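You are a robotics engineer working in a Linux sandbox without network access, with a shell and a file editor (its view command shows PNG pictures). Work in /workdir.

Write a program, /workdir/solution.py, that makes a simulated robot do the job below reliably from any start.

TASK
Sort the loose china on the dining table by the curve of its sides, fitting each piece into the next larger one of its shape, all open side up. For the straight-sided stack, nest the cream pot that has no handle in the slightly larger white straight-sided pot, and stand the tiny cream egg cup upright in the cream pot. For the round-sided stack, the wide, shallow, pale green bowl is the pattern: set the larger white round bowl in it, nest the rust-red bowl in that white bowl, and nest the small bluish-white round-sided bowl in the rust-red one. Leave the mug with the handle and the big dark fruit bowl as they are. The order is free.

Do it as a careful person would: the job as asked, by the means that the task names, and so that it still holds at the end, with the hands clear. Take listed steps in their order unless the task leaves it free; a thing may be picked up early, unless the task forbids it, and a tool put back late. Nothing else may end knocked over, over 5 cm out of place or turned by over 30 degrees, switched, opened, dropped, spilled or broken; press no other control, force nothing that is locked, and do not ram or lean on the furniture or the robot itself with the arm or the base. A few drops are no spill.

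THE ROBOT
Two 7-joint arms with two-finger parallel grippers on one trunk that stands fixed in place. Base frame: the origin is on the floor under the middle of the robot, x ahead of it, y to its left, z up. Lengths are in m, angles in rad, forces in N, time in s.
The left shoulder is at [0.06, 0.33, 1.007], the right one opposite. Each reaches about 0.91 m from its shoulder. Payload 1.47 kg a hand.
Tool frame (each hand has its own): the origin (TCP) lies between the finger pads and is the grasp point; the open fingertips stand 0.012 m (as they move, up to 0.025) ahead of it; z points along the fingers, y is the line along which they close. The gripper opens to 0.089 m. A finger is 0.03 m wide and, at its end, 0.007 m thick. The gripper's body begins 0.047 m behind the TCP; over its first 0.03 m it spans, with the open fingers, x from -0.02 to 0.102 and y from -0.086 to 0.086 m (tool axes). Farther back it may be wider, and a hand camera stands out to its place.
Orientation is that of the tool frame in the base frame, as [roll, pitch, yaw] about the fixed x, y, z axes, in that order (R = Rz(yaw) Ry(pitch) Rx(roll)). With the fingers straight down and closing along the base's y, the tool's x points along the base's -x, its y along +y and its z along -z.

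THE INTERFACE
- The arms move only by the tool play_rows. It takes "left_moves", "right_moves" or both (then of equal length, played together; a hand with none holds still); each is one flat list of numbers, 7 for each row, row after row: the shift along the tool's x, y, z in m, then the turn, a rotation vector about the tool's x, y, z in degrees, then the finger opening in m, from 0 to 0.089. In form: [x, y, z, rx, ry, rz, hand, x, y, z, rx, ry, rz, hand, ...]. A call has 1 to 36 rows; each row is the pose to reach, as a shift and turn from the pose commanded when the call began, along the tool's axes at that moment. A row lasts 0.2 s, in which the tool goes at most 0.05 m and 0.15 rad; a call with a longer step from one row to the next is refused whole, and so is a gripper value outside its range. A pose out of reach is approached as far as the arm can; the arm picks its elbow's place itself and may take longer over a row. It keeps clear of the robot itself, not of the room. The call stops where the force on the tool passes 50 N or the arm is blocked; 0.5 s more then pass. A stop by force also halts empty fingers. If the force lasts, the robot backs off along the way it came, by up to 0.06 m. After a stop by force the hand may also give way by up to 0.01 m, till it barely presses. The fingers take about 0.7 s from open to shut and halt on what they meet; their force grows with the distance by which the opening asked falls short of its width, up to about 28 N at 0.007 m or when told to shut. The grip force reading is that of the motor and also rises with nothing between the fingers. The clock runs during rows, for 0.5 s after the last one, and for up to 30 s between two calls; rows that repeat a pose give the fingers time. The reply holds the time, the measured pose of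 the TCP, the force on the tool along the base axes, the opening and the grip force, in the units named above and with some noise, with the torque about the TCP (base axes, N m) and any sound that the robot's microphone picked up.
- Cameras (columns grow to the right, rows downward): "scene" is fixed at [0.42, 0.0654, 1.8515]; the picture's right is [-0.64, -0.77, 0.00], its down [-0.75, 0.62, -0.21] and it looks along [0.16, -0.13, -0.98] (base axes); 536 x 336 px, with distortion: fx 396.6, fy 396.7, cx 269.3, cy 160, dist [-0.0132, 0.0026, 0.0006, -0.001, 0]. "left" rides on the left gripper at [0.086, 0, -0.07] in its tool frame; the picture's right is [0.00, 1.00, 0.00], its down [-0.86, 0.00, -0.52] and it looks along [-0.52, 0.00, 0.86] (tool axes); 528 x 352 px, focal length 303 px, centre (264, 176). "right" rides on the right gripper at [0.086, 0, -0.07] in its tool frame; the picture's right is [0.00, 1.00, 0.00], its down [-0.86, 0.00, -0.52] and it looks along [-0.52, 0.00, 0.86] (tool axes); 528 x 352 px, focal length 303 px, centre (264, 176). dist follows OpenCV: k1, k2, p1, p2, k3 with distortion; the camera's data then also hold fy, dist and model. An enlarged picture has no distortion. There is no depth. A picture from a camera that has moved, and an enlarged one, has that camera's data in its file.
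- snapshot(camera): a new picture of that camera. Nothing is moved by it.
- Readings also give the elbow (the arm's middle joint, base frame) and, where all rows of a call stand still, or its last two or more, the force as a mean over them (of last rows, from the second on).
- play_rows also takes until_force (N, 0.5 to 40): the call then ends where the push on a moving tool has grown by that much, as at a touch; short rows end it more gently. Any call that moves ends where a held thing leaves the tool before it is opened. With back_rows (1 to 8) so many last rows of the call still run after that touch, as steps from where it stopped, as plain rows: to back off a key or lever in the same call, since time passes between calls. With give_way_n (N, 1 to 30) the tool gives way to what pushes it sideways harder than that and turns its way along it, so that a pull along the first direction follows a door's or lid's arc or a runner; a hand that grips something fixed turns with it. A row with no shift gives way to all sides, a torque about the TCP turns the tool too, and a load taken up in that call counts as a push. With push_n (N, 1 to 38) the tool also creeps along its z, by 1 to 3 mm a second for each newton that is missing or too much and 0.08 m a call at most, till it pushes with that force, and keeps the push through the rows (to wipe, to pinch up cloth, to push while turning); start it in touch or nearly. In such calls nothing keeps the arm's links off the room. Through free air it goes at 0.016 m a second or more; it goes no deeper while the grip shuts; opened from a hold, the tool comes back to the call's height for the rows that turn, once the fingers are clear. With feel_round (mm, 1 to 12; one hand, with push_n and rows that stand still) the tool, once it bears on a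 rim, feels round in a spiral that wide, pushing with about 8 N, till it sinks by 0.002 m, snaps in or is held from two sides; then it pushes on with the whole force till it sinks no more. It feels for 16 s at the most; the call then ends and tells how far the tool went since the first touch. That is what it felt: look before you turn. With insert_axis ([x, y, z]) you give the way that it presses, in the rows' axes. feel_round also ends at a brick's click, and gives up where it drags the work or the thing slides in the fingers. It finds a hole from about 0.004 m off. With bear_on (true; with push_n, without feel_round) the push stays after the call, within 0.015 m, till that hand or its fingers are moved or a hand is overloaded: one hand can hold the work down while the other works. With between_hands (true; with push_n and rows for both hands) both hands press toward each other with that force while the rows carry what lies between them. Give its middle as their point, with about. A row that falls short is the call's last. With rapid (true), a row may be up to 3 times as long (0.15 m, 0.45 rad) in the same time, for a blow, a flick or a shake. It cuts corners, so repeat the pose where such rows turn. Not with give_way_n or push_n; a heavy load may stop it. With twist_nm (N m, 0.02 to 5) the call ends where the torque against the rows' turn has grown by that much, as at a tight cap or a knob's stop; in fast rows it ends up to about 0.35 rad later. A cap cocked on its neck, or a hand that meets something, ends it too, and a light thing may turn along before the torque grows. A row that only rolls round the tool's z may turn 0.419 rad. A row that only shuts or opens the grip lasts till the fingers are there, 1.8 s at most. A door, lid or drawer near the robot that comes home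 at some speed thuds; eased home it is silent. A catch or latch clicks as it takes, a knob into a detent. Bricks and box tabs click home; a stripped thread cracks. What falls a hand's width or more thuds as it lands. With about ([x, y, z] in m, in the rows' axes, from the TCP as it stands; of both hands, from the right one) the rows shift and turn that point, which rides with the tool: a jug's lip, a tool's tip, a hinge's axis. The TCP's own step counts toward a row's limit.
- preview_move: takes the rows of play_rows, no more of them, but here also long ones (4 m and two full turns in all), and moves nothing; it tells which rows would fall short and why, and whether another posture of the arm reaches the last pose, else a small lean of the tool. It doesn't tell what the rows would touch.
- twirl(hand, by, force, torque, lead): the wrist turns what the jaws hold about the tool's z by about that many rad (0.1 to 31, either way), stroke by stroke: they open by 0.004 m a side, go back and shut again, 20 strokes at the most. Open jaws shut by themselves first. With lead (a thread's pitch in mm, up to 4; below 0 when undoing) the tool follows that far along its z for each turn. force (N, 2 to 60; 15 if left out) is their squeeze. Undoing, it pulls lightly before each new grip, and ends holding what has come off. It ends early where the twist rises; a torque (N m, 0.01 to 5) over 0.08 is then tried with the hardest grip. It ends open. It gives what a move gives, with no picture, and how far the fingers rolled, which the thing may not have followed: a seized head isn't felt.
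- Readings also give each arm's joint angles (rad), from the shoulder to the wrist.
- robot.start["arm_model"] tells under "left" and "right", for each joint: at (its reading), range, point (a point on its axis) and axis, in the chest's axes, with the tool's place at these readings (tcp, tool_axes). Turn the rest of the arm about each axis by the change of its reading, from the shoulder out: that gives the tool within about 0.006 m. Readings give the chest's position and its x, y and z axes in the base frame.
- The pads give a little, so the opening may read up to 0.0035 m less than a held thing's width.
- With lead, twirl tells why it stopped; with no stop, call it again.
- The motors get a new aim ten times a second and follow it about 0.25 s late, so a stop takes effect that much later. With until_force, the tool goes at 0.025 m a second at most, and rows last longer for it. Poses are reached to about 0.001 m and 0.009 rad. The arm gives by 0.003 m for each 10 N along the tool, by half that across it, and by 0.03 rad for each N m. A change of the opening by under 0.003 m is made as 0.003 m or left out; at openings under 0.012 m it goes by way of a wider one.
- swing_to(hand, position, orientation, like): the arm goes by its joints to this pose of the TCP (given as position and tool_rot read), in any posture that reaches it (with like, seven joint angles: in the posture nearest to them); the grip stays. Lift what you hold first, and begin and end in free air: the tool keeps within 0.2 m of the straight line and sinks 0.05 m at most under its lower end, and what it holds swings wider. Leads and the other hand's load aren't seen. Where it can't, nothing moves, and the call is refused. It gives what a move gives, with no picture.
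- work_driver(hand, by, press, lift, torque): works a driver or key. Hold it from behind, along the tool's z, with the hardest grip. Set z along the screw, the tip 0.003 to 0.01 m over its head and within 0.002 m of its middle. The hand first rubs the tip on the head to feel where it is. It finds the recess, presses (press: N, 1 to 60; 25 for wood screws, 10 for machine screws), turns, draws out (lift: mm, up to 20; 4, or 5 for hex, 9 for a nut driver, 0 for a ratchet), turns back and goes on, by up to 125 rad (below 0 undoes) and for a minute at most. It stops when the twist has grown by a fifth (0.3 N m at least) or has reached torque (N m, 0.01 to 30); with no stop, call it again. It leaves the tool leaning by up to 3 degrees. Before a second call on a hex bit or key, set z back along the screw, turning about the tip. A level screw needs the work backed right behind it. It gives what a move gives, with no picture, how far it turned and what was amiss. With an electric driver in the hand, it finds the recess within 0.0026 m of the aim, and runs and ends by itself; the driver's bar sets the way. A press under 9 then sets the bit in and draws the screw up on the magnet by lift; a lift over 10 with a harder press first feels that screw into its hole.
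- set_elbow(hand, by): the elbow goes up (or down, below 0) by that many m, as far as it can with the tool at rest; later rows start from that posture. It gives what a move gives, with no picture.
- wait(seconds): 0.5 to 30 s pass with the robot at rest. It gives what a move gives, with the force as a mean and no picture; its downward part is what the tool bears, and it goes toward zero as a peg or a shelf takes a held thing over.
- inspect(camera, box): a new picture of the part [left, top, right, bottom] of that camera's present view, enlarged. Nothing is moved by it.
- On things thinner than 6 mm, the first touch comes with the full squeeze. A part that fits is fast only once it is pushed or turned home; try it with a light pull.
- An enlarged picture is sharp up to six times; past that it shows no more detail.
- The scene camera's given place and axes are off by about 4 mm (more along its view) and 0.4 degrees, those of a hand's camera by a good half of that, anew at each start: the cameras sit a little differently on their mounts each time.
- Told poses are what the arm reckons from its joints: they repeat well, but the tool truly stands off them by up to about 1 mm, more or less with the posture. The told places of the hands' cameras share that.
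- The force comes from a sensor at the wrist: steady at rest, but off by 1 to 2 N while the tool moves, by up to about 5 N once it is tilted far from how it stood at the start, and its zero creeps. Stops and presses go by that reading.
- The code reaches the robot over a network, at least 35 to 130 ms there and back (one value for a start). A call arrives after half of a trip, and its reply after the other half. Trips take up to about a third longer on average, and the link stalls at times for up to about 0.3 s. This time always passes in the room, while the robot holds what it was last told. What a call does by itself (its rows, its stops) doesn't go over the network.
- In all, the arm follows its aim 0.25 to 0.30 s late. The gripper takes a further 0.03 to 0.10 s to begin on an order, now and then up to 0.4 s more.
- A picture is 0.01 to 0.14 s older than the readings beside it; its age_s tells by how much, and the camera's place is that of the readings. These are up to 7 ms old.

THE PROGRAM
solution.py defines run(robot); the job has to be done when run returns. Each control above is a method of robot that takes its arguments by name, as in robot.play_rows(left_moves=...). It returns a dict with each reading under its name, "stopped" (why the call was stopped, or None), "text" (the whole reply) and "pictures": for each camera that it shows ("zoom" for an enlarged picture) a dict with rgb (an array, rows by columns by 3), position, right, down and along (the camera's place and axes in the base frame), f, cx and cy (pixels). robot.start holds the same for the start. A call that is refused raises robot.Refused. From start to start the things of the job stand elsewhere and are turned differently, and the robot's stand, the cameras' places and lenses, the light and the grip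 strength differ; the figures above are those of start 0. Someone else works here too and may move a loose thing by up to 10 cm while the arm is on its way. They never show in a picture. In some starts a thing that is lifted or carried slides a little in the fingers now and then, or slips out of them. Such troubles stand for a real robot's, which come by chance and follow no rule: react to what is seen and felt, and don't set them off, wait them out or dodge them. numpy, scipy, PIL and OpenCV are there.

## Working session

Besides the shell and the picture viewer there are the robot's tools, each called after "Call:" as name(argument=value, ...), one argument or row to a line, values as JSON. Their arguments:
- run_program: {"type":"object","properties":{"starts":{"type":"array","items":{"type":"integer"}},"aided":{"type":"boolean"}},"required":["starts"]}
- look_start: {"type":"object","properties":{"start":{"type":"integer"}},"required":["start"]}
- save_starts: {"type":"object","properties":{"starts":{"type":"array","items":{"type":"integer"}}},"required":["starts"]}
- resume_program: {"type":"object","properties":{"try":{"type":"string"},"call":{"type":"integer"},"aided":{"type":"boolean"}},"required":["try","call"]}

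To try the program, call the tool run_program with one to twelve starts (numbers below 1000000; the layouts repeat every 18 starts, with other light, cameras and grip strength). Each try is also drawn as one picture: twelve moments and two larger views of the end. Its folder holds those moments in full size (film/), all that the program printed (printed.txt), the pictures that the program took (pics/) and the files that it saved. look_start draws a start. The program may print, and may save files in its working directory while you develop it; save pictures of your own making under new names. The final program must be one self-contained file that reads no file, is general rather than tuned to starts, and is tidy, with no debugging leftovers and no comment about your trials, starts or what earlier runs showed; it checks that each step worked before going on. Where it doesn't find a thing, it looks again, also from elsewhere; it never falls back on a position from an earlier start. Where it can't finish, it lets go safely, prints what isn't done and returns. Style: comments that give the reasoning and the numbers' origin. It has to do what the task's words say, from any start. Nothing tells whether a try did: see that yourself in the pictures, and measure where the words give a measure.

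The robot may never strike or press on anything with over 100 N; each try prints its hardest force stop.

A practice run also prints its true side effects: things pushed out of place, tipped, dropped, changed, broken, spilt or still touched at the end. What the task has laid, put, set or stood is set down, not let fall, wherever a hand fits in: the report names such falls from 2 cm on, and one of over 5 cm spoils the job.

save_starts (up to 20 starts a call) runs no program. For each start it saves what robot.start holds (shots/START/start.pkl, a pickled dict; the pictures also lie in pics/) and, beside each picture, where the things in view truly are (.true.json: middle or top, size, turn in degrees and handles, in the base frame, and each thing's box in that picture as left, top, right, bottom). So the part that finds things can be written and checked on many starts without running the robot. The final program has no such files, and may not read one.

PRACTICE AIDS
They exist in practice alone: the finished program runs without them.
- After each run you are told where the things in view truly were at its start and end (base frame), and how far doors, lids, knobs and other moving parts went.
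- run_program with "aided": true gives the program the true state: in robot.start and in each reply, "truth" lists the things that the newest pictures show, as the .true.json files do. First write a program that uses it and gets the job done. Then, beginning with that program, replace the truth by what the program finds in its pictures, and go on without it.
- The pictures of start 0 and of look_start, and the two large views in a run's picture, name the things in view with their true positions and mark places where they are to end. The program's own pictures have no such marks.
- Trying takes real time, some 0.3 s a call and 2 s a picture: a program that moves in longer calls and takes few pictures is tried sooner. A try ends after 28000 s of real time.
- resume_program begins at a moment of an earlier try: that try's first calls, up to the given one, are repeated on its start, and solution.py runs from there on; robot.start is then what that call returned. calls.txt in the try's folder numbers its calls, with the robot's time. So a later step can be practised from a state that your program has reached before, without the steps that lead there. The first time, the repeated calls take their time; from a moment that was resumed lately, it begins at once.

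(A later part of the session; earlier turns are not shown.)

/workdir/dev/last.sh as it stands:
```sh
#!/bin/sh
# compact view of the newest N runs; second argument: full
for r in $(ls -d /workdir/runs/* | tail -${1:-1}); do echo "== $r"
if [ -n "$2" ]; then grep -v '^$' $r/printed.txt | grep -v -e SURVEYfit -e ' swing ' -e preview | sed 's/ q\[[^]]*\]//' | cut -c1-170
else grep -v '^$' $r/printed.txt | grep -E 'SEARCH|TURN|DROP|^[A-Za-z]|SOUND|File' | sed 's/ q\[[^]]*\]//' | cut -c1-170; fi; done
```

```bash
/workdir/dev/last.sh 12 | grep -v -e '^The .* arm sets' -e 'forced drop' -e '^robot t' | sed 's/ moved \[[^]]*\]//; s/ cpu [0-9]*//' | cut -c1-150
```

```text
== /workdir/runs/041_start420
  DROP egg cup at 0.052 -> off host 0.073 z 0.784 tilt 0
     SEARCH #79 egg cup at [ 0.691 -0.028  0.809] tilt 0.0 score 0.68 err [ 1.4 -0.9  0.7] true tilt 0
  DROP egg cup at 0.064 -> off host 0.102 z 0.782 tilt 87
     SEARCH #112 egg cup at [ 0.739 -0.089  0.833] tilt 32.9 score 0.42 err [  37.4 -100.2   30.8] true tilt 87
     SEARCH outline #112 egg cup at [0.709 0.024 0.781] tilt 84.9 az 37 score 0.58 err [ 1.6  0.9 -0.9] true tilt 87
  TURN left cost 4.2 w 0.048 lengthways 0.00 picklean 12 aside -0.000 put h 0 lean 70 -> tilt 14 az -0 at [ 0.62  -0.     0.788]
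The left arm turns the toppled egg cup.
Setback: the fingers missed the egg cup.
  DROP egg cup at 0.033 -> off host 0.160 z 0.782 tilt 86
     SEARCH #199 egg cup at [ 0.759 -0.088  0.835] tilt 31.4 score 0.48 err [ 117.9 -119.2   32.1] true tilt 86
     SEARCH outline #199 egg cup at [ 0.76  -0.075  0.782] tilt 85.6 az 130 score 0.35 err [ 124.6 -117.3    0.1] true tilt 86
     SEARCH #206 egg cup at [0.675 0.107 0.803] tilt 48.4 score 0.27 err [30.4 50.   5.2] true tilt 86
     SEARCH outline #206 egg cup at [0.636 0.043 0.782] tilt 86.6 az 112 score 0.56 err [0.6 1.5 0.1] true tilt 86
  TURN right cost 4.2 w 0.048 lengthways 0.00 picklean 0 aside 0.000 put h 0 lean 70 -> tilt 17 az 0 at [ 0.62  -0.     0.788]
The right arm turns the toppled egg cup.
RESULT True
== /workdir/runs/041_start421
  DROP cream pot at 0.078 -> off host 0.115 z 0.788 tilt 0
     SEARCH #50 cream pot at [ 0.733 -0.04   0.816] tilt 0.0 score 0.69 err [ 0.3 -0.8  0.4] true tilt 0
  DROP cream pot at 0.073 -> off host 0.196 z 0.796 tilt 84
     SEARCH #84 cream pot at [ 0.797 -0.135  0.817] tilt 35.5 score 0.41 err [ 144.  -149.2   -1.8] true tilt 84
     SEARCH outline #84 cream pot at [ 0.806 -0.141  0.799] tilt 153.1 az 3 score 0.36 err [ 138.8 -147.7    2.7] true tilt 84
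     SEARCH #92 cream pot at [0.67  0.042 0.852] tilt 40.6 score 0.26 err [-11.9  25.7  35.5] true tilt 84
     SEARCH outline #92 cream pot at [0.666 0.007 0.797] tilt 83.8 az 146 score 0.61 err [-0.9  0.3  0.9] true tilt 84
  TURN right cost 2.0 w 0.080 lengthways 0.00 picklean 24 aside -0.000 put h 0 lean 70 -> tilt 6 az 180 at [ 0.62  -0.     0.791]
The right arm turns the toppled cream pot.
  DROP cream pot at 0.000 -> off host 0.229 z 0.788 tilt 0
     SEARCH #155 cream pot at [ 0.79  -0.131  0.837] tilt 31.5 score 0.45 err [ 202.5 -102.2   25.4] true tilt 0
     SEARCH outline #155 cream pot at [ 0.797 -0.131  0.794] tilt 163.4 az 10 score 0.39 err [ 195.4 -103.3    6.2] true tilt 0
Setback: the right arm was stopped in row 2 (right hand): the held thing left the tool; the commanded pose is now the measured one.
RESULT True
== /workdir/runs/041_start422
  DROP egg cup at 0.062 -> off host 0.114 z 0.782 tilt 86
     SEARCH #77 egg cup at [ 0.824 -0.193  0.838] tilt 27.3 score 0.40 err [ 77.2 -82.7  34.9] true tilt 86
     SEARCH outline #77 egg cup at [ 0.746 -0.098  0.781] tilt 85.3 az 45 score 0.51 err [-0.2  0.9 -1.2] true tilt 86
  TURN right cost 4.8 w 0.048 lengthways 0.00 picklean 12 aside -0.000 put h 0 lean 70 -> tilt 22 az -0 at [ 0.68  -0.1    0.789]
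The right arm turns the toppled egg cup.
  DROP egg cup at 0.084 -> off host 0.109 z 0.784 tilt 0
  DROP egg cup at 0.028 -> off host 0.076 z 0.784 tilt 0
     SEARCH #167 egg cup at [ 0.759 -0.151  0.806] tilt 0.0 score 0.62 err [ 0.4  1.1 -2.4] true tilt 0
RESULT True
== /workdir/runs/041_start423
Setback: the cream pot is not where it was.
  DROP egg cup at 0.058 -> off host 0.192 z 0.782 tilt 86
     SEARCH #99 egg cup at [ 0.731 -0.101  0.837] tilt 44.9 score 0.42 err [178.6  61.   37.5] true tilt 87
     SEARCH outline #99 egg cup at [ 0.739 -0.083  0.791] tilt 152.4 az 7 score 0.39 err [179.1  63.8   9.1] true tilt 87
     SEARCH #105 egg cup at [ 0.569 -0.146  0.802] tilt 45.8 score 0.34 err [-7.5 -4.7  3.7] true tilt 87
     SEARCH outline #105 egg cup at [ 0.56  -0.149  0.782] tilt 85.4 az -83 score 0.58 err [ 0.2 -2.2  0.3] true tilt 87
  TURN right cost 6.3 w 0.048 lengthways 0.00 picklean 12 aside 0.000 put h 0 lean 70 -> tilt 24 az -0 at [ 0.64 -0.    0.79]
  TURN right cost 6.3 w 0.048 lengthways 0.00 picklean 12 aside 0.000 put h 0 lean 70 -> tilt 24 az -0 at [ 0.64 -0.02  0.79]
  TURN left cost 6.5 w 0.048 lengthways 0.00 picklean 12 aside 0.000 put h 0 lean 70 -> tilt 25 az -0 at [ 0.64 -0.    0.79]
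The left arm turns the toppled egg cup.
  DROP egg cup at 0.028 -> off host 0.133 z 0.782 tilt 87
     SEARCH #167 egg cup at [ 0.751 -0.096  0.837] tilt 31.6 score 0.46 err [  70.3 -120.6   34.1] true tilt 87
     SEARCH outline #167 egg cup at [ 0.752 -0.083  0.783] tilt 86.2 az 135 score 0.34 err [  78.3 -118.2    0.6] true tilt 87
     SEARCH #175 egg cup at [ 0.719 -0.038  0.855] tilt 74.0 score 0.34 err [ 53.  -95.1  65.9] true tilt 87
     SEARCH outline #175 egg cup at [0.675 0.037 0.783] tilt 89.1 az 113 score 0.61 err [0.6 1.6 0.6] true tilt 87
  TURN right cost 3.5 w 0.048 lengthways 0.00 picklean 12 aside 0.000 put h 0 lean 70 -> tilt 15 az 0 at [ 0.64  -0.     0.788]
The right arm turns the toppled egg cup.
  DROP egg cup at 0.091 -> off host 0.165 z 0.782 tilt 87
     SEARCH #236 egg cup at [ 0.729 -0.099  0.836] tilt 42.5 score 0.42 err [  60.3 -157.    36.6] true tilt 87
     SEARCH outline #236 egg cup at [ 0.734 -0.09   0.783] tilt 86.3 az -119 score 0.34 err [  57.3 -162.1    1.3] true tilt 87
     SEARCH #244 egg cup at [ 0.721 -0.04   0.847] tilt 68.1 score 0.52 err [  48.2 -133.8   55.9] true tilt 87
     SEARCH outline #244 egg cup at [0.678 0.075 0.782] tilt 86.3 az 75 score 0.59 err [ 1.3  3.4 -0.2] true tilt 87
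  TURN left cost 9.0 w 0.048 lengthways 0.00 picklean 24 aside 0.010 put h -30 lean 55 -> tilt 17 az -30 at [0.66  0.04  0.788]
The left arm turns the toppled egg cup.
RESULT True
== /workdir/runs/041_start424
Setback: the cream pot is not where it was.
     SEARCH #38 cream pot at [ 0.588 -0.063  0.815] tilt 0.0 score 0.62 err [-0.1 -1.6 -0.9] true tilt 0
  DROP egg cup at 0.013 -> off host 0.149 z 0.782 tilt 86
     SEARCH #102 egg cup at [ 0.805 -0.081  0.835] tilt 45.1 score 0.47 err [  95.4 -118.8   36.1] true tilt 86
     SEARCH outline #102 egg cup at [ 0.804 -0.058  0.782] tilt 85.0 az 50 score 0.36 err [  91.3 -112.1   -0.2] true tilt 86
     SEARCH #110 egg cup at [ 0.803 -0.052  0.804] tilt 18.7 score 0.42 err [  83.2 -101.9   -0.3] true tilt 86
     SEARCH outline #110 egg cup at [0.713 0.055 0.779] tilt 88.5 az 142 score 0.53 err [-0.3  1.4 -3.4] true tilt 86
  TURN right cost 9.1 w 0.049 lengthways 1.00 picklean 24 aside 0.000 put h -60 lean 0 -> tilt 92 az 30 at [ 0.64  -0.02   0.785]
The right arm turns the toppled egg cup.
     SEARCH #140 egg cup at [ 0.795 -0.035  0.826] tilt 68.9 score 0.53 err [167.8 -23.7  35.7] true tilt 87
     SEARCH outline #140 egg cup at [ 0.646 -0.025  0.782] tilt 86.4 az 28 score 0.50 err [ 0.7  0.5 -0.3] true tilt 87
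  TURN right cost 2.6 w 0.048 lengthways 0.00 picklean 0 aside -0.000 put h -30 lean 70 -> tilt 16 az -30 at [ 0.66  -0.04   0.788]
The right arm turns the toppled egg cup.
  DROP egg cup at 0.091 -> off host 0.104 z 0.782 tilt 86
     SEARCH #199 egg cup at [ 0.804 -0.074  0.839] tilt 31.0 score 0.46 err [ 60.9 -82.6  36.5] true tilt 86
     SEARCH outline #199 egg cup at [0.742 0.02  0.781] tilt 85.0 az 52 score 0.55 err [-0.8 -1.1 -0.8] true tilt 86
  TURN left cost 4.6 w 0.048 lengthways 0.00 picklean 12 aside -0.000 put h 0 lean 70 -> tilt 18 az -0 at [ 0.62  -0.     0.789]
The left arm turns the toppled egg cup.
  DROP egg cup at 0.089 -> off host 0.069 z 0.782 tilt 86
     SEARCH #259 egg cup at [ 0.795 -0.043  0.835] tilt 41.0 score 0.44 err [63.5 -4.3 34.6] true tilt 86
     SEARCH outline #259 egg cup at [ 0.741 -0.05   0.782] tilt 86.9 az -7 score 0.61 err [-1.4  0.1 -0.1] true tilt 86
  TURN right cost 4.5 w 0.048 lengthways 0.00 picklean 12 aside -0.000 put h 0 lean 70 -> tilt 23 az -0 at [ 0.62  -0.     0.789]
The right arm turns the toppled egg cup.
RESULT True
== /workdir/runs/041_start425
  DROP egg cup at 0.012 -> off host 0.065 z 0.786 tilt 7
     SEARCH #80 egg cup at [0.732 0.037 0.81 ] tilt 0.0 score 0.65 err [-2.4  1.9  0.3] true tilt 7
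  DROP egg cup at 0.058 -> off host 0.103 z 0.782 tilt 86
     SEARCH #113 egg cup at [ 0.758 -0.016  0.838] tilt 50.5 score 0.46 err [ 12.2 -99.7  40.6] true tilt 86
     SEARCH outline #113 egg cup at [0.764 0.092 0.782] tilt 85.3 az 81 score 0.59 err [ 1.2 -0.2 -0.1] true tilt 86
  TURN left cost 5.2 w 0.048 lengthways 0.00 picklean 12 aside 0.000 put h -30 lean 70 -> tilt 13 az -30 at [0.66  0.02  0.788]
The left arm turns the toppled egg cup.
  DROP egg cup at 0.026 -> off host 0.069 z 0.784 tilt 0
     SEARCH #177 egg cup at [0.718 0.013 0.806] tilt 0.0 score 0.65 err [ 0.5  0.3 -1.8] true tilt 0
RESULT True
== /workdir/runs/041_start426
  DROP egg cup at 0.009 -> off host 0.185 z 0.782 tilt 86
     SEARCH #76 egg cup at [ 0.784 -0.151  0.835] tilt 41.1 score 0.44 err [  45.8 -185.8   35.4] true tilt 86
     SEARCH outline #76 egg cup at [ 0.787 -0.136  0.783] tilt 85.9 az 44 score 0.36 err [  44.4 -186.2    0.5] true tilt 86
     SEARCH #84 egg cup at [0.745 0.051 0.805] tilt 10.8 score 0.34 err [-2.6  1.4 -0.4] true tilt 86
     SEARCH outline #84 egg cup at [0.742 0.051 0.783] tilt 89.1 az 99 score 0.59 err [-1.   1.2  1.2] true tilt 86
  TURN right cost 5.9 w 0.048 lengthways 0.00 picklean 24 aside -0.000 put h 0 lean 70 -> tilt 15 az 0 at [ 0.64  -0.08   0.788]
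The right arm turns the toppled egg cup.
Setback: a finger met something at the egg cup.
     SEARCH #106 egg cup at [0.743 0.052 0.805] tilt 0.0 score 0.33 err [ 0.2  1.7 -0.8] true tilt 86
     SEARCH outline #106 egg cup at [0.742 0.052 0.783] tilt 86.6 az 99 score 0.58 err [-0.9  2.4  0.6] true tilt 86
  TURN right cost 6.0 w 0.048 lengthways 0.00 picklean 24 aside 0.000 put h 0 lean 70 -> tilt 13 az 0 at [ 0.64  -0.08   0.788]
The right arm turns the toppled egg cup.
Setback: a finger met something at the egg cup.
     SEARCH #128 egg cup at [0.734 0.05  0.8  ] tilt 48.7 score 0.33 err [8.4 4.9 2.4] true tilt 86
     SEARCH outline #128 egg cup at [0.742 0.052 0.782] tilt 87.0 az 99 score 0.60 err [-0.9  2.1 -0.1] true tilt 86
  TURN right cost 6.2 w 0.048 lengthways 0.00 picklean 24 aside 0.000 put h 0 lean 70 -> tilt 13 az 0 at [ 0.64  -0.08   0.788]
The right arm turns the toppled egg cup.
Setback: a finger met something at the egg cup.
     SEARCH #150 egg cup at [0.756 0.05  0.819] tilt 75.0 score 0.34 err [36.3 -0.8 30.7] true tilt 86
     SEARCH outline #150 egg cup at [0.742 0.052 0.783] tilt 86.5 az 99 score 0.58 err [-1.1  2.4  0.6] true tilt 86
  TURN right cost 6.1 w 0.048 lengthways 0.00 picklean 24 aside 0.000 put h 0 lean 70 -> tilt 13 az 0 at [ 0.64  -0.08   0.788]
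The right arm turns the toppled egg cup.
Setback: a finger met something at the egg cup.
     SEARCH #172 egg cup at [0.745 0.051 0.805] tilt 0.0 score 0.33 err [ 2.2  1.4 -1.1] true tilt 86
     SEARCH outline #172 egg cup at [0.742 0.052 0.783] tilt 88.0 az 99 score 0.58 err [-0.8  1.7  1.2] true tilt 86
  TURN right cost 5.9 w 0.048 lengthways 0.00 picklean 24 aside 0.000 put h 0 lean 70 -> tilt 14 az 0 at [ 0.64  -0.08   0.788]
The right arm turns the toppled egg cup.
     SEARCH #200 egg cup at [ 0.707 -0.124  0.818] tilt 50.7 score 0.23 err [ 37.3 -99.7  20.9] true tilt 86
     SEARCH outline #200 egg cup at [ 0.657 -0.037  0.782] tilt 87.2 az 11 score 0.41 err [-0.9  1.   0.1] true tilt 86
  TURN right cost 3.8 w 0.048 lengthways 0.00 picklean 0 aside 0.000 put h 30 lean 70 -> tilt 17 az 30 at [ 0.66  -0.04   0.788]
The right arm turns the toppled egg cup.
  DROP egg cup at 0.020 -> off host 0.060 z 0.787 tilt 10
     SEARCH #259 egg cup at [ 0.792 -0.199  0.812] tilt 0.0 score 0.65 err [-0.6  4.7  0.7] true tilt 10
  DROP egg cup at 0.044 -> off host 0.185 z 0.782 tilt 86
     SEARCH #291 egg cup at [ 0.779 -0.292  0.827] tilt 38.9 score 0.43 err [ -11.1 -199.6   26.1] true tilt 86
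     SEARCH outline #291 egg cup at [ 0.786 -0.269  0.782] tilt 85.7 az -18 score 0.37 err [ -11.9 -189.1   -0.4] true tilt 86
     SEARCH #297 egg cup at [ 0.785 -0.227  0.842] tilt 88.0 score 0.45 err [  -8.9 -170.7   58.7] true tilt 86
     SEARCH outline #297 egg cup at [ 0.796 -0.08   0.783] tilt 87.4 az 146 score 0.60 err [-2.   0.5  1.1] true tilt 86
  TURN right cost 9.8 w 0.052 lengthways 1.00 picklean 24 aside -0.000 put h -60 lean 0 -> tilt 85 az 30 at [ 0.66  -0.02   0.782]
The right arm turns the toppled egg cup.
     SEARCH #325 egg cup at [0.667 0.051 0.825] tilt 45.2 score 0.22 err [21.2 71.4 26.3] true tilt 86
     SEARCH outline #325 egg cup at [ 0.664 -0.016  0.782] tilt 86.0 az 30 score 0.47 err [ 0.9  1.  -0.4] true tilt 86
  TURN left cost 4.4 w 0.048 lengthways 0.00 picklean 12 aside 0.000 put h 30 lean 70 -> tilt 10 az 30 at [ 0.62  -0.02   0.787]
The left arm turns the toppled egg cup.
RESULT True
== /workdir/runs/041_start427
Setback: the cream pot is not where it was.
  DROP egg cup at 0.082 -> off host 0.078 z 0.782 tilt 87
     SEARCH #99 egg cup at [ 0.745 -0.167  0.838] tilt 60.6 score 0.40 err [ 68.9 -16.1  44.5] true tilt 87
     SEARCH outline #99 egg cup at [ 0.697 -0.157  0.783] tilt 87.4 az -84 score 0.39 err [ 0.5 -1.8  0.9] true tilt 87
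     SEARCH #107 egg cup at [ 0.76  -0.185  0.837] tilt 27.7 score 0.45 err [ 67.3 -19.5  34. ] true tilt 87
     SEARCH outline #107 egg cup at [ 0.697 -0.158  0.782] tilt 86.3 az -85 score 0.42 err [ 0.  -2.6  0.3] true tilt 87
Setback: no arm can bring the egg cup to its place.
     SEARCH #127 egg cup at [ 0.75  -0.18   0.842] tilt 38.5 score 0.38 err [ 65.5 -16.5  40.8] true tilt 87
     SEARCH outline #127 egg cup at [ 0.697 -0.157  0.782] tilt 86.9 az -83 score 0.35 err [ 0.3 -2.  -0. ] true tilt 87
     SEARCH #135 egg cup at [ 0.753 -0.154  0.836] tilt 54.7 score 0.39 err [ 70.5 -12.4  39.7] true tilt 87
     SEARCH outline #135 egg cup at [ 0.707 -0.156  0.783] tilt 86.7 az 89 score 0.37 err [10.4 -0.6  1.2] true tilt 87
Looking for the egg cup from elsewhere.
Setback: the egg cup is not to be seen.
     SEARCH #188 egg cup at [ 0.76  -0.189  0.832] tilt 43.7 score 0.39 err [ 74.1 -22.   32.8] true tilt 87
     SEARCH outline #188 egg cup at [ 0.697 -0.157  0.782] tilt 86.2 az -85 score 0.44 err [ 0.3 -2.2  0.2] true tilt 87
Setback: no arm can bring the egg cup to its place.
     SEARCH #208 egg cup at [ 0.749 -0.178  0.841] tilt 42.5 score 0.38 err [ 67.8 -18.4  41.2] true tilt 87
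     SEARCH outline #208 egg cup at [ 0.698 -0.157  0.783] tilt 87.1 az -83 score 0.36 err [ 1.  -2.3  0.7] true tilt 87
     SEARCH #216 egg cup at [ 0.747 -0.169  0.841] tilt 52.5 score 0.38 err [ 68.4 -18.   44.3] true tilt 87
     SEARCH outline #216 egg cup at [ 0.698 -0.156  0.782] tilt 92.0 az -82 score 0.38 err [ 0.7 -0.6 -0.4] true tilt 87
Looking for the egg cup from elsewhere.
Setback: the egg cup is not to be seen.
     SEARCH #270 egg cup at [ 0.76  -0.189  0.832] tilt 42.9 score 0.40 err [ 75.3 -23.2  32.2] true tilt 87
     SEARCH outline #270 egg cup at [ 0.697 -0.157  0.782] tilt 84.5 az -85 score 0.43 err [ 0.5 -2.   0.4] true tilt 87
Setback: no arm can bring the egg cup to its place.
     SEARCH #290 egg cup at [ 0.761 -0.19   0.833] tilt 43.5 score 0.39 err [ 75.1 -22.7  33.3] true tilt 87
     SEARCH outline #290 egg cup at [ 0.697 -0.157  0.783] tilt 86.5 az -86 score 0.44 err [ 0.5 -2.5  0.7] true tilt 87
Setback: no arm can bring the egg cup to its place.
     SEARCH #310 egg cup at [ 0.747 -0.177  0.841] tilt 53.4 score 0.38 err [ 68.8 -17.4  44.2] true tilt 87
     SEARCH outline #310 egg cup at [ 0.698 -0.157  0.782] tilt 87.1 az -84 score 0.35 err [ 1.  -1.8  0.2] true tilt 87
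     SEARCH #318 egg cup at [ 0.756 -0.153  0.835] tilt 51.9 score 0.40 err [ 70.9 -12.   38.2] true tilt 87
     SEARCH outline #318 egg cup at [ 0.708 -0.155  0.783] tilt 86.7 az 91 score 0.37 err [11.1 -0.3  1.4] true tilt 87
Looking for the egg cup from elsewhere.
Setback: the egg cup is not to be seen.
     SEARCH #371 egg cup at [ 0.75  -0.177  0.839] tilt 33.2 score 0.38 err [ 65.5 -17.6  36.6] true tilt 87
     SEARCH outline #371 egg cup at [ 0.698 -0.157  0.782] tilt 87.3 az -83 score 0.35 err [ 0.8 -2.3  0.1] true tilt 87
     SEARCH #379 egg cup at [ 0.753 -0.154  0.835] tilt 55.2 score 0.40 err [ 70.4 -12.4  39.2] true tilt 87
     SEARCH outline #379 egg cup at [ 0.698 -0.157  0.783] tilt 87.0 az -83 score 0.39 err [ 0.6 -2.4  1.1] true tilt 87
Setback: the egg cup is not to be seen.
     SEARCH #393 egg cup at [ 0.751 -0.179  0.84 ] tilt 33.0 score 0.39 err [ 64.  -16.4  38.3] true tilt 87
     SEARCH outline #393 egg cup at [ 0.697 -0.157  0.783] tilt 86.8 az -83 score 0.37 err [ 0.3 -2.4  0.9] true tilt 87
     SEARCH #401 egg cup at [ 0.754 -0.154  0.836] tilt 52.0 score 0.40 err [ 69.7 -12.8  39.6] true tilt 87
     SEARCH outline #401 egg cup at [ 0.697 -0.157  0.783] tilt 86.8 az -83 score 0.41 err [ 0.3 -2.3  1. ] true tilt 87
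Setback: no arm can bring the egg cup to its place.
     SEARCH #418 egg cup at [ 0.75  -0.181  0.842] tilt 40.6 score 0.38 err [ 64.9 -15.5  42.2] true tilt 87
     SEARCH outline #418 egg cup at [ 0.698 -0.157  0.783] tilt 87.4 az -84 score 0.38 err [ 0.8 -1.9  0.7] true tilt 87
     SEARCH #426 egg cup at [ 0.754 -0.154  0.837] tilt 50.9 score 0.40 err [ 70.3 -12.5  39.7] true tilt 87
     SEARCH outline #426 egg cup at [ 0.708 -0.155  0.785] tilt 86.9 az 90 score 0.36 err [10.9 -0.4  2.5] true tilt 87
Setback: the egg cup is not to be seen.
     SEARCH #440 egg cup at [ 0.75  -0.179  0.842] tilt 39.2 score 0.38 err [ 66.7 -17.4  40.9] true tilt 87
     SEARCH outline #440 egg cup at [ 0.698 -0.157  0.783] tilt 87.0 az -84 score 0.37 err [ 0.9 -2.2  0.7] true tilt 87
     SEARCH #448 egg cup at [ 0.745 -0.171  0.839] tilt 63.2 score 0.38 err [ 69.1 -17.1  46. ] true tilt 87
     SEARCH outline #448 egg cup at [ 0.698 -0.156  0.783] tilt 88.5 az -82 score 0.36 err [ 0.6 -1.1  0.7] true tilt 87
Setback: the egg cup is not to be seen.
     SEARCH #462 egg cup at [ 0.76  -0.189  0.833] tilt 44.1 score 0.40 err [ 74.3 -22.3  33.4] true tilt 87
     SEARCH outline #462 egg cup at [ 0.697 -0.157  0.783] tilt 86.9 az -86 score 0.44 err [ 0.3 -2.   0.9] true tilt 87
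Setback: no arm can bring the egg cup to its place.
     SEARCH #482 egg cup at [ 0.759 -0.189  0.832] tilt 45.5 score 0.41 err [ 75.6 -23.1  33. ] true tilt 87
     SEARCH outline #482 egg cup at [ 0.697 -0.157  0.783] tilt 86.2 az -85 score 0.47 err [ 0.4 -2.2  0.7] true tilt 87
Setback: no arm can bring the egg cup to its place.
     SEARCH #502 egg cup at [ 0.748 -0.177  0.841] tilt 47.8 score 0.38 err [ 68.4 -17.9  42.6] true tilt 87
     SEARCH outline #502 egg cup at [ 0.698 -0.157  0.782] tilt 87.0 az -82 score 0.37 err [ 1.1 -2.3  0.3] true tilt 87
     SEARCH #510 egg cup at [ 0.754 -0.154  0.836] tilt 52.7 score 0.40 err [ 70.4 -12.5  39.1] true tilt 87
     SEARCH outline #510 egg cup at [ 0.698 -0.158  0.784] tilt 89.0 az -83 score 0.40 err [ 0.7 -2.6  1.5] true tilt 87
Setback: no arm can bring the egg cup to its place.
     SEARCH #527 egg cup at [ 0.76  -0.19   0.834] tilt 42.6 score 0.39 err [ 73.4 -22.3  34.3] true tilt 87
     SEARCH outline #527 egg cup at [ 0.697 -0.157  0.783] tilt 86.2 az -85 score 0.44 err [ 0.1 -2.3  0.6] true tilt 87
Setback: no arm can bring the egg cup to its place.
     SEARCH #547 egg cup at [ 0.75  -0.176  0.839] tilt 33.2 score 0.39 err [ 66.1 -17.9  37.1] true tilt 87
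     SEARCH outline #547 egg cup at [ 0.698 -0.157  0.782] tilt 87.3 az -83 score 0.38 err [ 0.8 -2.2  0.2] true tilt 87
     SEARCH #555 egg cup at [ 0.745 -0.172  0.838] tilt 62.0 score 0.39 err [ 69.  -16.6  45.1] true tilt 87
     SEARCH outline #555 egg cup at [ 0.698 -0.157  0.782] tilt 87.0 az -84 score 0.37 err [ 0.6 -2.3  0.5] true tilt 87
Setback: the egg cup is not to be seen.
     SEARCH #569 egg cup at [ 0.751 -0.176  0.84 ] tilt 30.5 score 0.37 err [ 65.3 -17.7  36.9] true tilt 87
     SEARCH outline #569 egg cup at [ 0.698 -0.157  0.782] tilt 86.8 az -82 score 0.36 err [ 0.7 -2.1  0.4] true tilt 87
     SEARCH #577 egg cup at [ 0.754 -0.155  0.837] tilt 52.3 score 0.40 err [ 70.1 -12.9  39.9] true tilt 87
     SEARCH outline #577 egg cup at [ 0.707 -0.155  0.783] tilt 87.1 az 89 score 0.36 err [10.5 -0.4  0.9] true tilt 87
Setback: the egg cup is not to be seen.
     SEARCH #591 egg cup at [ 0.761 -0.19   0.832] tilt 43.8 score 0.41 err [ 75.4 -23.3  32.9] true tilt 87
     SEARCH outline #591 egg cup at [ 0.698 -0.157  0.783] tilt 85.2 az -85 score 0.45 err [ 0.6 -2.4  0.6] true tilt 87
Setback: no arm can bring the egg cup to its place.
     SEARCH #611 egg cup at [ 0.75  -0.175  0.84 ] tilt 32.6 score 0.38 err [ 65.9 -18.8  37.4] true tilt 87
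     SEARCH outline #611 egg cup at [ 0.698 -0.157  0.783] tilt 87.3 az -84 score 0.37 err [ 0.8 -2.4  0.9] true tilt 87
     SEARCH #619 egg cup at [ 0.746 -0.17   0.841] tilt 53.7 score 0.39 err [ 68.2 -18.2  44.8] true tilt 87
     SEARCH outline #619 egg cup at [ 0.698 -0.157  0.783] tilt 87.0 az -83 score 0.38 err [ 0.6 -2.3  0.8] true tilt 87
Setback: the egg cup is not to be seen.
     SEARCH #633 egg cup at [ 0.75  -0.175  0.84 ] tilt 33.0 score 0.38 err [ 66.1 -18.8  37.5] true tilt 87
     SEARCH outline #633 egg cup at [ 0.698 -0.157  0.782] tilt 87.4 az -83 score 0.36 err [ 0.6 -2.1  0.4] true tilt 87
     SEARCH #641 egg cup at [ 0.753 -0.154  0.836] tilt 53.4 score 0.40 err [ 70.1 -12.6  39.6] true tilt 87
     SEARCH outline #641 egg cup at [ 0.708 -0.155  0.784] tilt 87.2 az 91 score 0.36 err [10.5 -0.   1.6] true tilt 87
Setback: the egg cup is not to be seen.
     SEARCH #655 egg cup at [ 0.751 -0.176  0.839] tilt 29.9 score 0.38 err [ 65.1 -17.7  36.5] true tilt 87
     SEARCH outline #655 egg cup at [ 0.697 -0.157  0.782] tilt 86.7 az -83 score 0.36 err [ 0.4 -2.2  0.2] true tilt 87
     SEARCH #663 egg cup at [ 0.755 -0.153  0.835] tilt 52.8 score 0.40 err [ 71.4 -11.3  38.2] true tilt 87
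     SEARCH outline #663 egg cup at [ 0.707 -0.155  0.783] tilt 86.6 az 90 score 0.38 err [10.5 -0.2  1. ] true tilt 87
Setback: the egg cup is not to be seen.
     SEARCH #677 egg cup at [ 0.749 -0.178  0.841] tilt 42.0 score 0.38 err [ 67.5 -18.1  40.9] true tilt 87
     SEARCH outline #677 egg cup at [ 0.697 -0.158  0.782] tilt 87.3 az -86 score 0.37 err [-0.2 -2.6 -0.1] true tilt 87
     SEARCH #685 egg cup at [ 0.746 -0.17   0.841] tilt 55.0 score 0.39 err [ 68.2 -18.1  45.2] true tilt 87
     SEARCH outline #685 egg cup at [ 0.698 -0.156  0.782] tilt 91.8 az -82 score 0.38 err [ 0.6 -1.1  0.5] true tilt 87
Setback: the egg cup is not to be seen.
     SEARCH #699 egg cup at [ 0.761 -0.188  0.829] tilt 35.6 score 0.39 err [ 74.4 -23.3  27.1] true tilt 87
     SEARCH outline #699 egg cup at [ 0.698 -0.157  0.783] tilt 84.9 az -84 score 0.43 err [ 0.6 -1.6  0.6] true tilt 87
Setback: no arm can bring the egg cup to its place.
RESULT False
== /workdir/runs/041_start428
  DROP cream pot at 0.087 -> off host 0.111 z 0.788 tilt 0
  DROP cream pot at 0.076 -> off host 0.182 z 0.796 tilt 86
     SEARCH #78 cream pot at [ 0.796 -0.165  0.823] tilt 16.7 score 0.42 err [ 121.5 -136.5    0.8] true tilt 86
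     SEARCH outline #78 cream pot at [ 0.816 -0.158  0.804] tilt 49.6 az -162 score 0.34 err [ 140.  -122.2    8.3] true tilt 86
     SEARCH #85 cream pot at [0.658 0.023 0.824] tilt 19.9 score 0.26 err [-15.9  50.    2.4] true tilt 86
     SEARCH outline #85 cream pot at [ 0.676 -0.034  0.796] tilt 85.9 az 109 score 0.54 err [-0.2  1.8  0.5] true tilt 86
  TURN right cost 3.1 w 0.079 lengthways 0.00 picklean 24 aside 0.000 put h 30 lean 70 -> tilt 7 az 30 at [ 0.66  -0.04   0.791]
The right arm turns the toppled cream pot.
  DROP cream pot at 0.078 -> off host 0.114 z 0.788 tilt 0
RESULT True
== /workdir/runs/041_start429
  DROP cream pot at 0.087 -> off host 0.127 z 0.788 tilt 0
  DROP cream pot at 0.073 -> off host 0.106 z 0.788 tilt 0
  DROP cream pot at 0.105 -> off host 0.116 z 0.788 tilt 0
RESULT True
== /workdir/runs/041_start430
  DROP cream pot at 0.080 -> off host 0.115 z 0.788 tilt 0
  DROP cream pot at 0.092 -> off host 0.180 z 0.796 tilt 85
     SEARCH #79 cream pot at [ 0.777 -0.096  0.831] tilt 12.4 score 0.38 err [ 138.9 -105.6    8.3] true tilt 85
     SEARCH outline #79 cream pot at [ 0.792 -0.095  0.808] tilt 133.7 az 24 score 0.36 err [ 148.2 -106.1   12.4] true tilt 85
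     SEARCH #87 cream pot at [ 0.789 -0.083  0.823] tilt 11.5 score 0.41 err [150.3 -96.8  -0.1] true tilt 85
     SEARCH outline #87 cream pot at [0.642 0.012 0.797] tilt 84.4 az 117 score 0.55 err [-1.9  1.2  0.5] true tilt 85
  TURN right cost 1.5 w 0.079 lengthways 0.00 picklean 12 aside -0.000 put h 0 lean 70 -> tilt 4 az 0 at [ 0.62 -0.04  0.79]
The right arm turns the toppled cream pot.
  DROP cream pot at 0.071 -> off host 0.108 z 0.788 tilt 0
RESULT True
== /workdir/runs/041_start431
  DROP egg cup at 0.047 -> off host 0.075 z 0.784 tilt 0
     SEARCH #79 egg cup at [ 0.709 -0.14   0.806] tilt 0.0 score 0.67 err [ 1.9 -1.6 -1.5] true tilt 0
  DROP egg cup at 0.035 -> off host 0.067 z 0.786 tilt 8
     SEARCH #114 egg cup at [ 0.723 -0.128  0.809] tilt 0.0 score 0.62 err [-0.7  1.2 -1. ] true tilt 8
  DROP egg cup at 0.012 -> off host 0.181 z 0.782 tilt 87
     SEARCH #148 egg cup at [ 0.779 -0.197  0.833] tilt 31.6 score 0.45 err [ 152.3 -112.    30.8] true tilt 86
     SEARCH outline #148 egg cup at [ 0.782 -0.184  0.781] tilt 84.9 az 122 score 0.33 err [ 159.9 -111.3   -1.1] true tilt 86
     SEARCH #154 egg cup at [ 0.739 -0.152  0.844] tilt 82.1 score 0.42 err [136.1 -94.2  58.5] true tilt 86
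     SEARCH outline #154 egg cup at [ 0.623 -0.073  0.781] tilt 87.3 az 102 score 0.55 err [ 1.3  0.2 -1.4] true tilt 86
  TURN right cost 2.9 w 0.048 lengthways 0.00 picklean 0 aside -0.000 put h 0 lean 70 -> tilt 17 az 0 at [ 0.66  -0.06   0.789]
The right arm turns the toppled egg cup.
Setback: the egg cup is not where it was.
RESULT True
```

```bash
cd /workdir; ls; ls src dev; wc -l src/*.py; ls runs | tail -20
```

```text
build.sh
dev
pics
runs
shots
solution.py
src
start0
dev:
base.py
cands.pkl
collect.py
common.py
drop.py
drop2.py
e1.py
e2.py
e3.py
e4.py
e5.py
e6.py
ed.py
exp1.py
falls.py
far.py
fing.py
fing2.py
last.sh
logs.py
loop.py
m0.png
m1.png
m2.png
mont.py
pairs.py
prof.py
reach.py
resume.py
rimprof.py
searches.pkl
sheet.png
sheet.py
sheet2.png
shim.py
short.py
show.sh
summ.py
t_bias.py
t_cal.py
t_cal2.py
t_close.py
t_clut.py
t_collect.py
t_drag.py
t_edge.py
t_err.py
t_hand.py
t_hand2.py
t_held.py
t_held2.py
t_lean.py
t_loc.py
t_moves.py
t_neg.py
t_nest.py
t_out.py
t_out2.py
t_out3.py
t_plan.py
t_reach.py
t_red.py
t_refit.py
t_route.py
t_s2.py
t_scene.py
t_scene2.py
t_search.py
t_show.py
t_span.py
t_sshow.py
t_stack.py
t_tone.py
t_top.py
t_turn.py
t_wood.py
toppled.pkl
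tr.py
views.py
wrap.py

src:
p1_things.py
p2_see.py
p3_find.py
p4_survey.py
p5_arm.py
p6_plan.py
p7_job.py
  176 src/p1_things.py
  269 src/p2_see.py
   63 src/p3_find.py
  131 src/p4_survey.py
  211 src/p5_arm.py
  338 src/p6_plan.py
  371 src/p7_job.py
 1559 total
033_start300
034_start308
035_start300
036_start401
037_start405
038_start406
039_start402
040_start401
041_start420
041_start421
041_start422
041_start423
041_start424
041_start425
041_start426
041_start427
041_start428
041_start429
041_start430
041_start431
```

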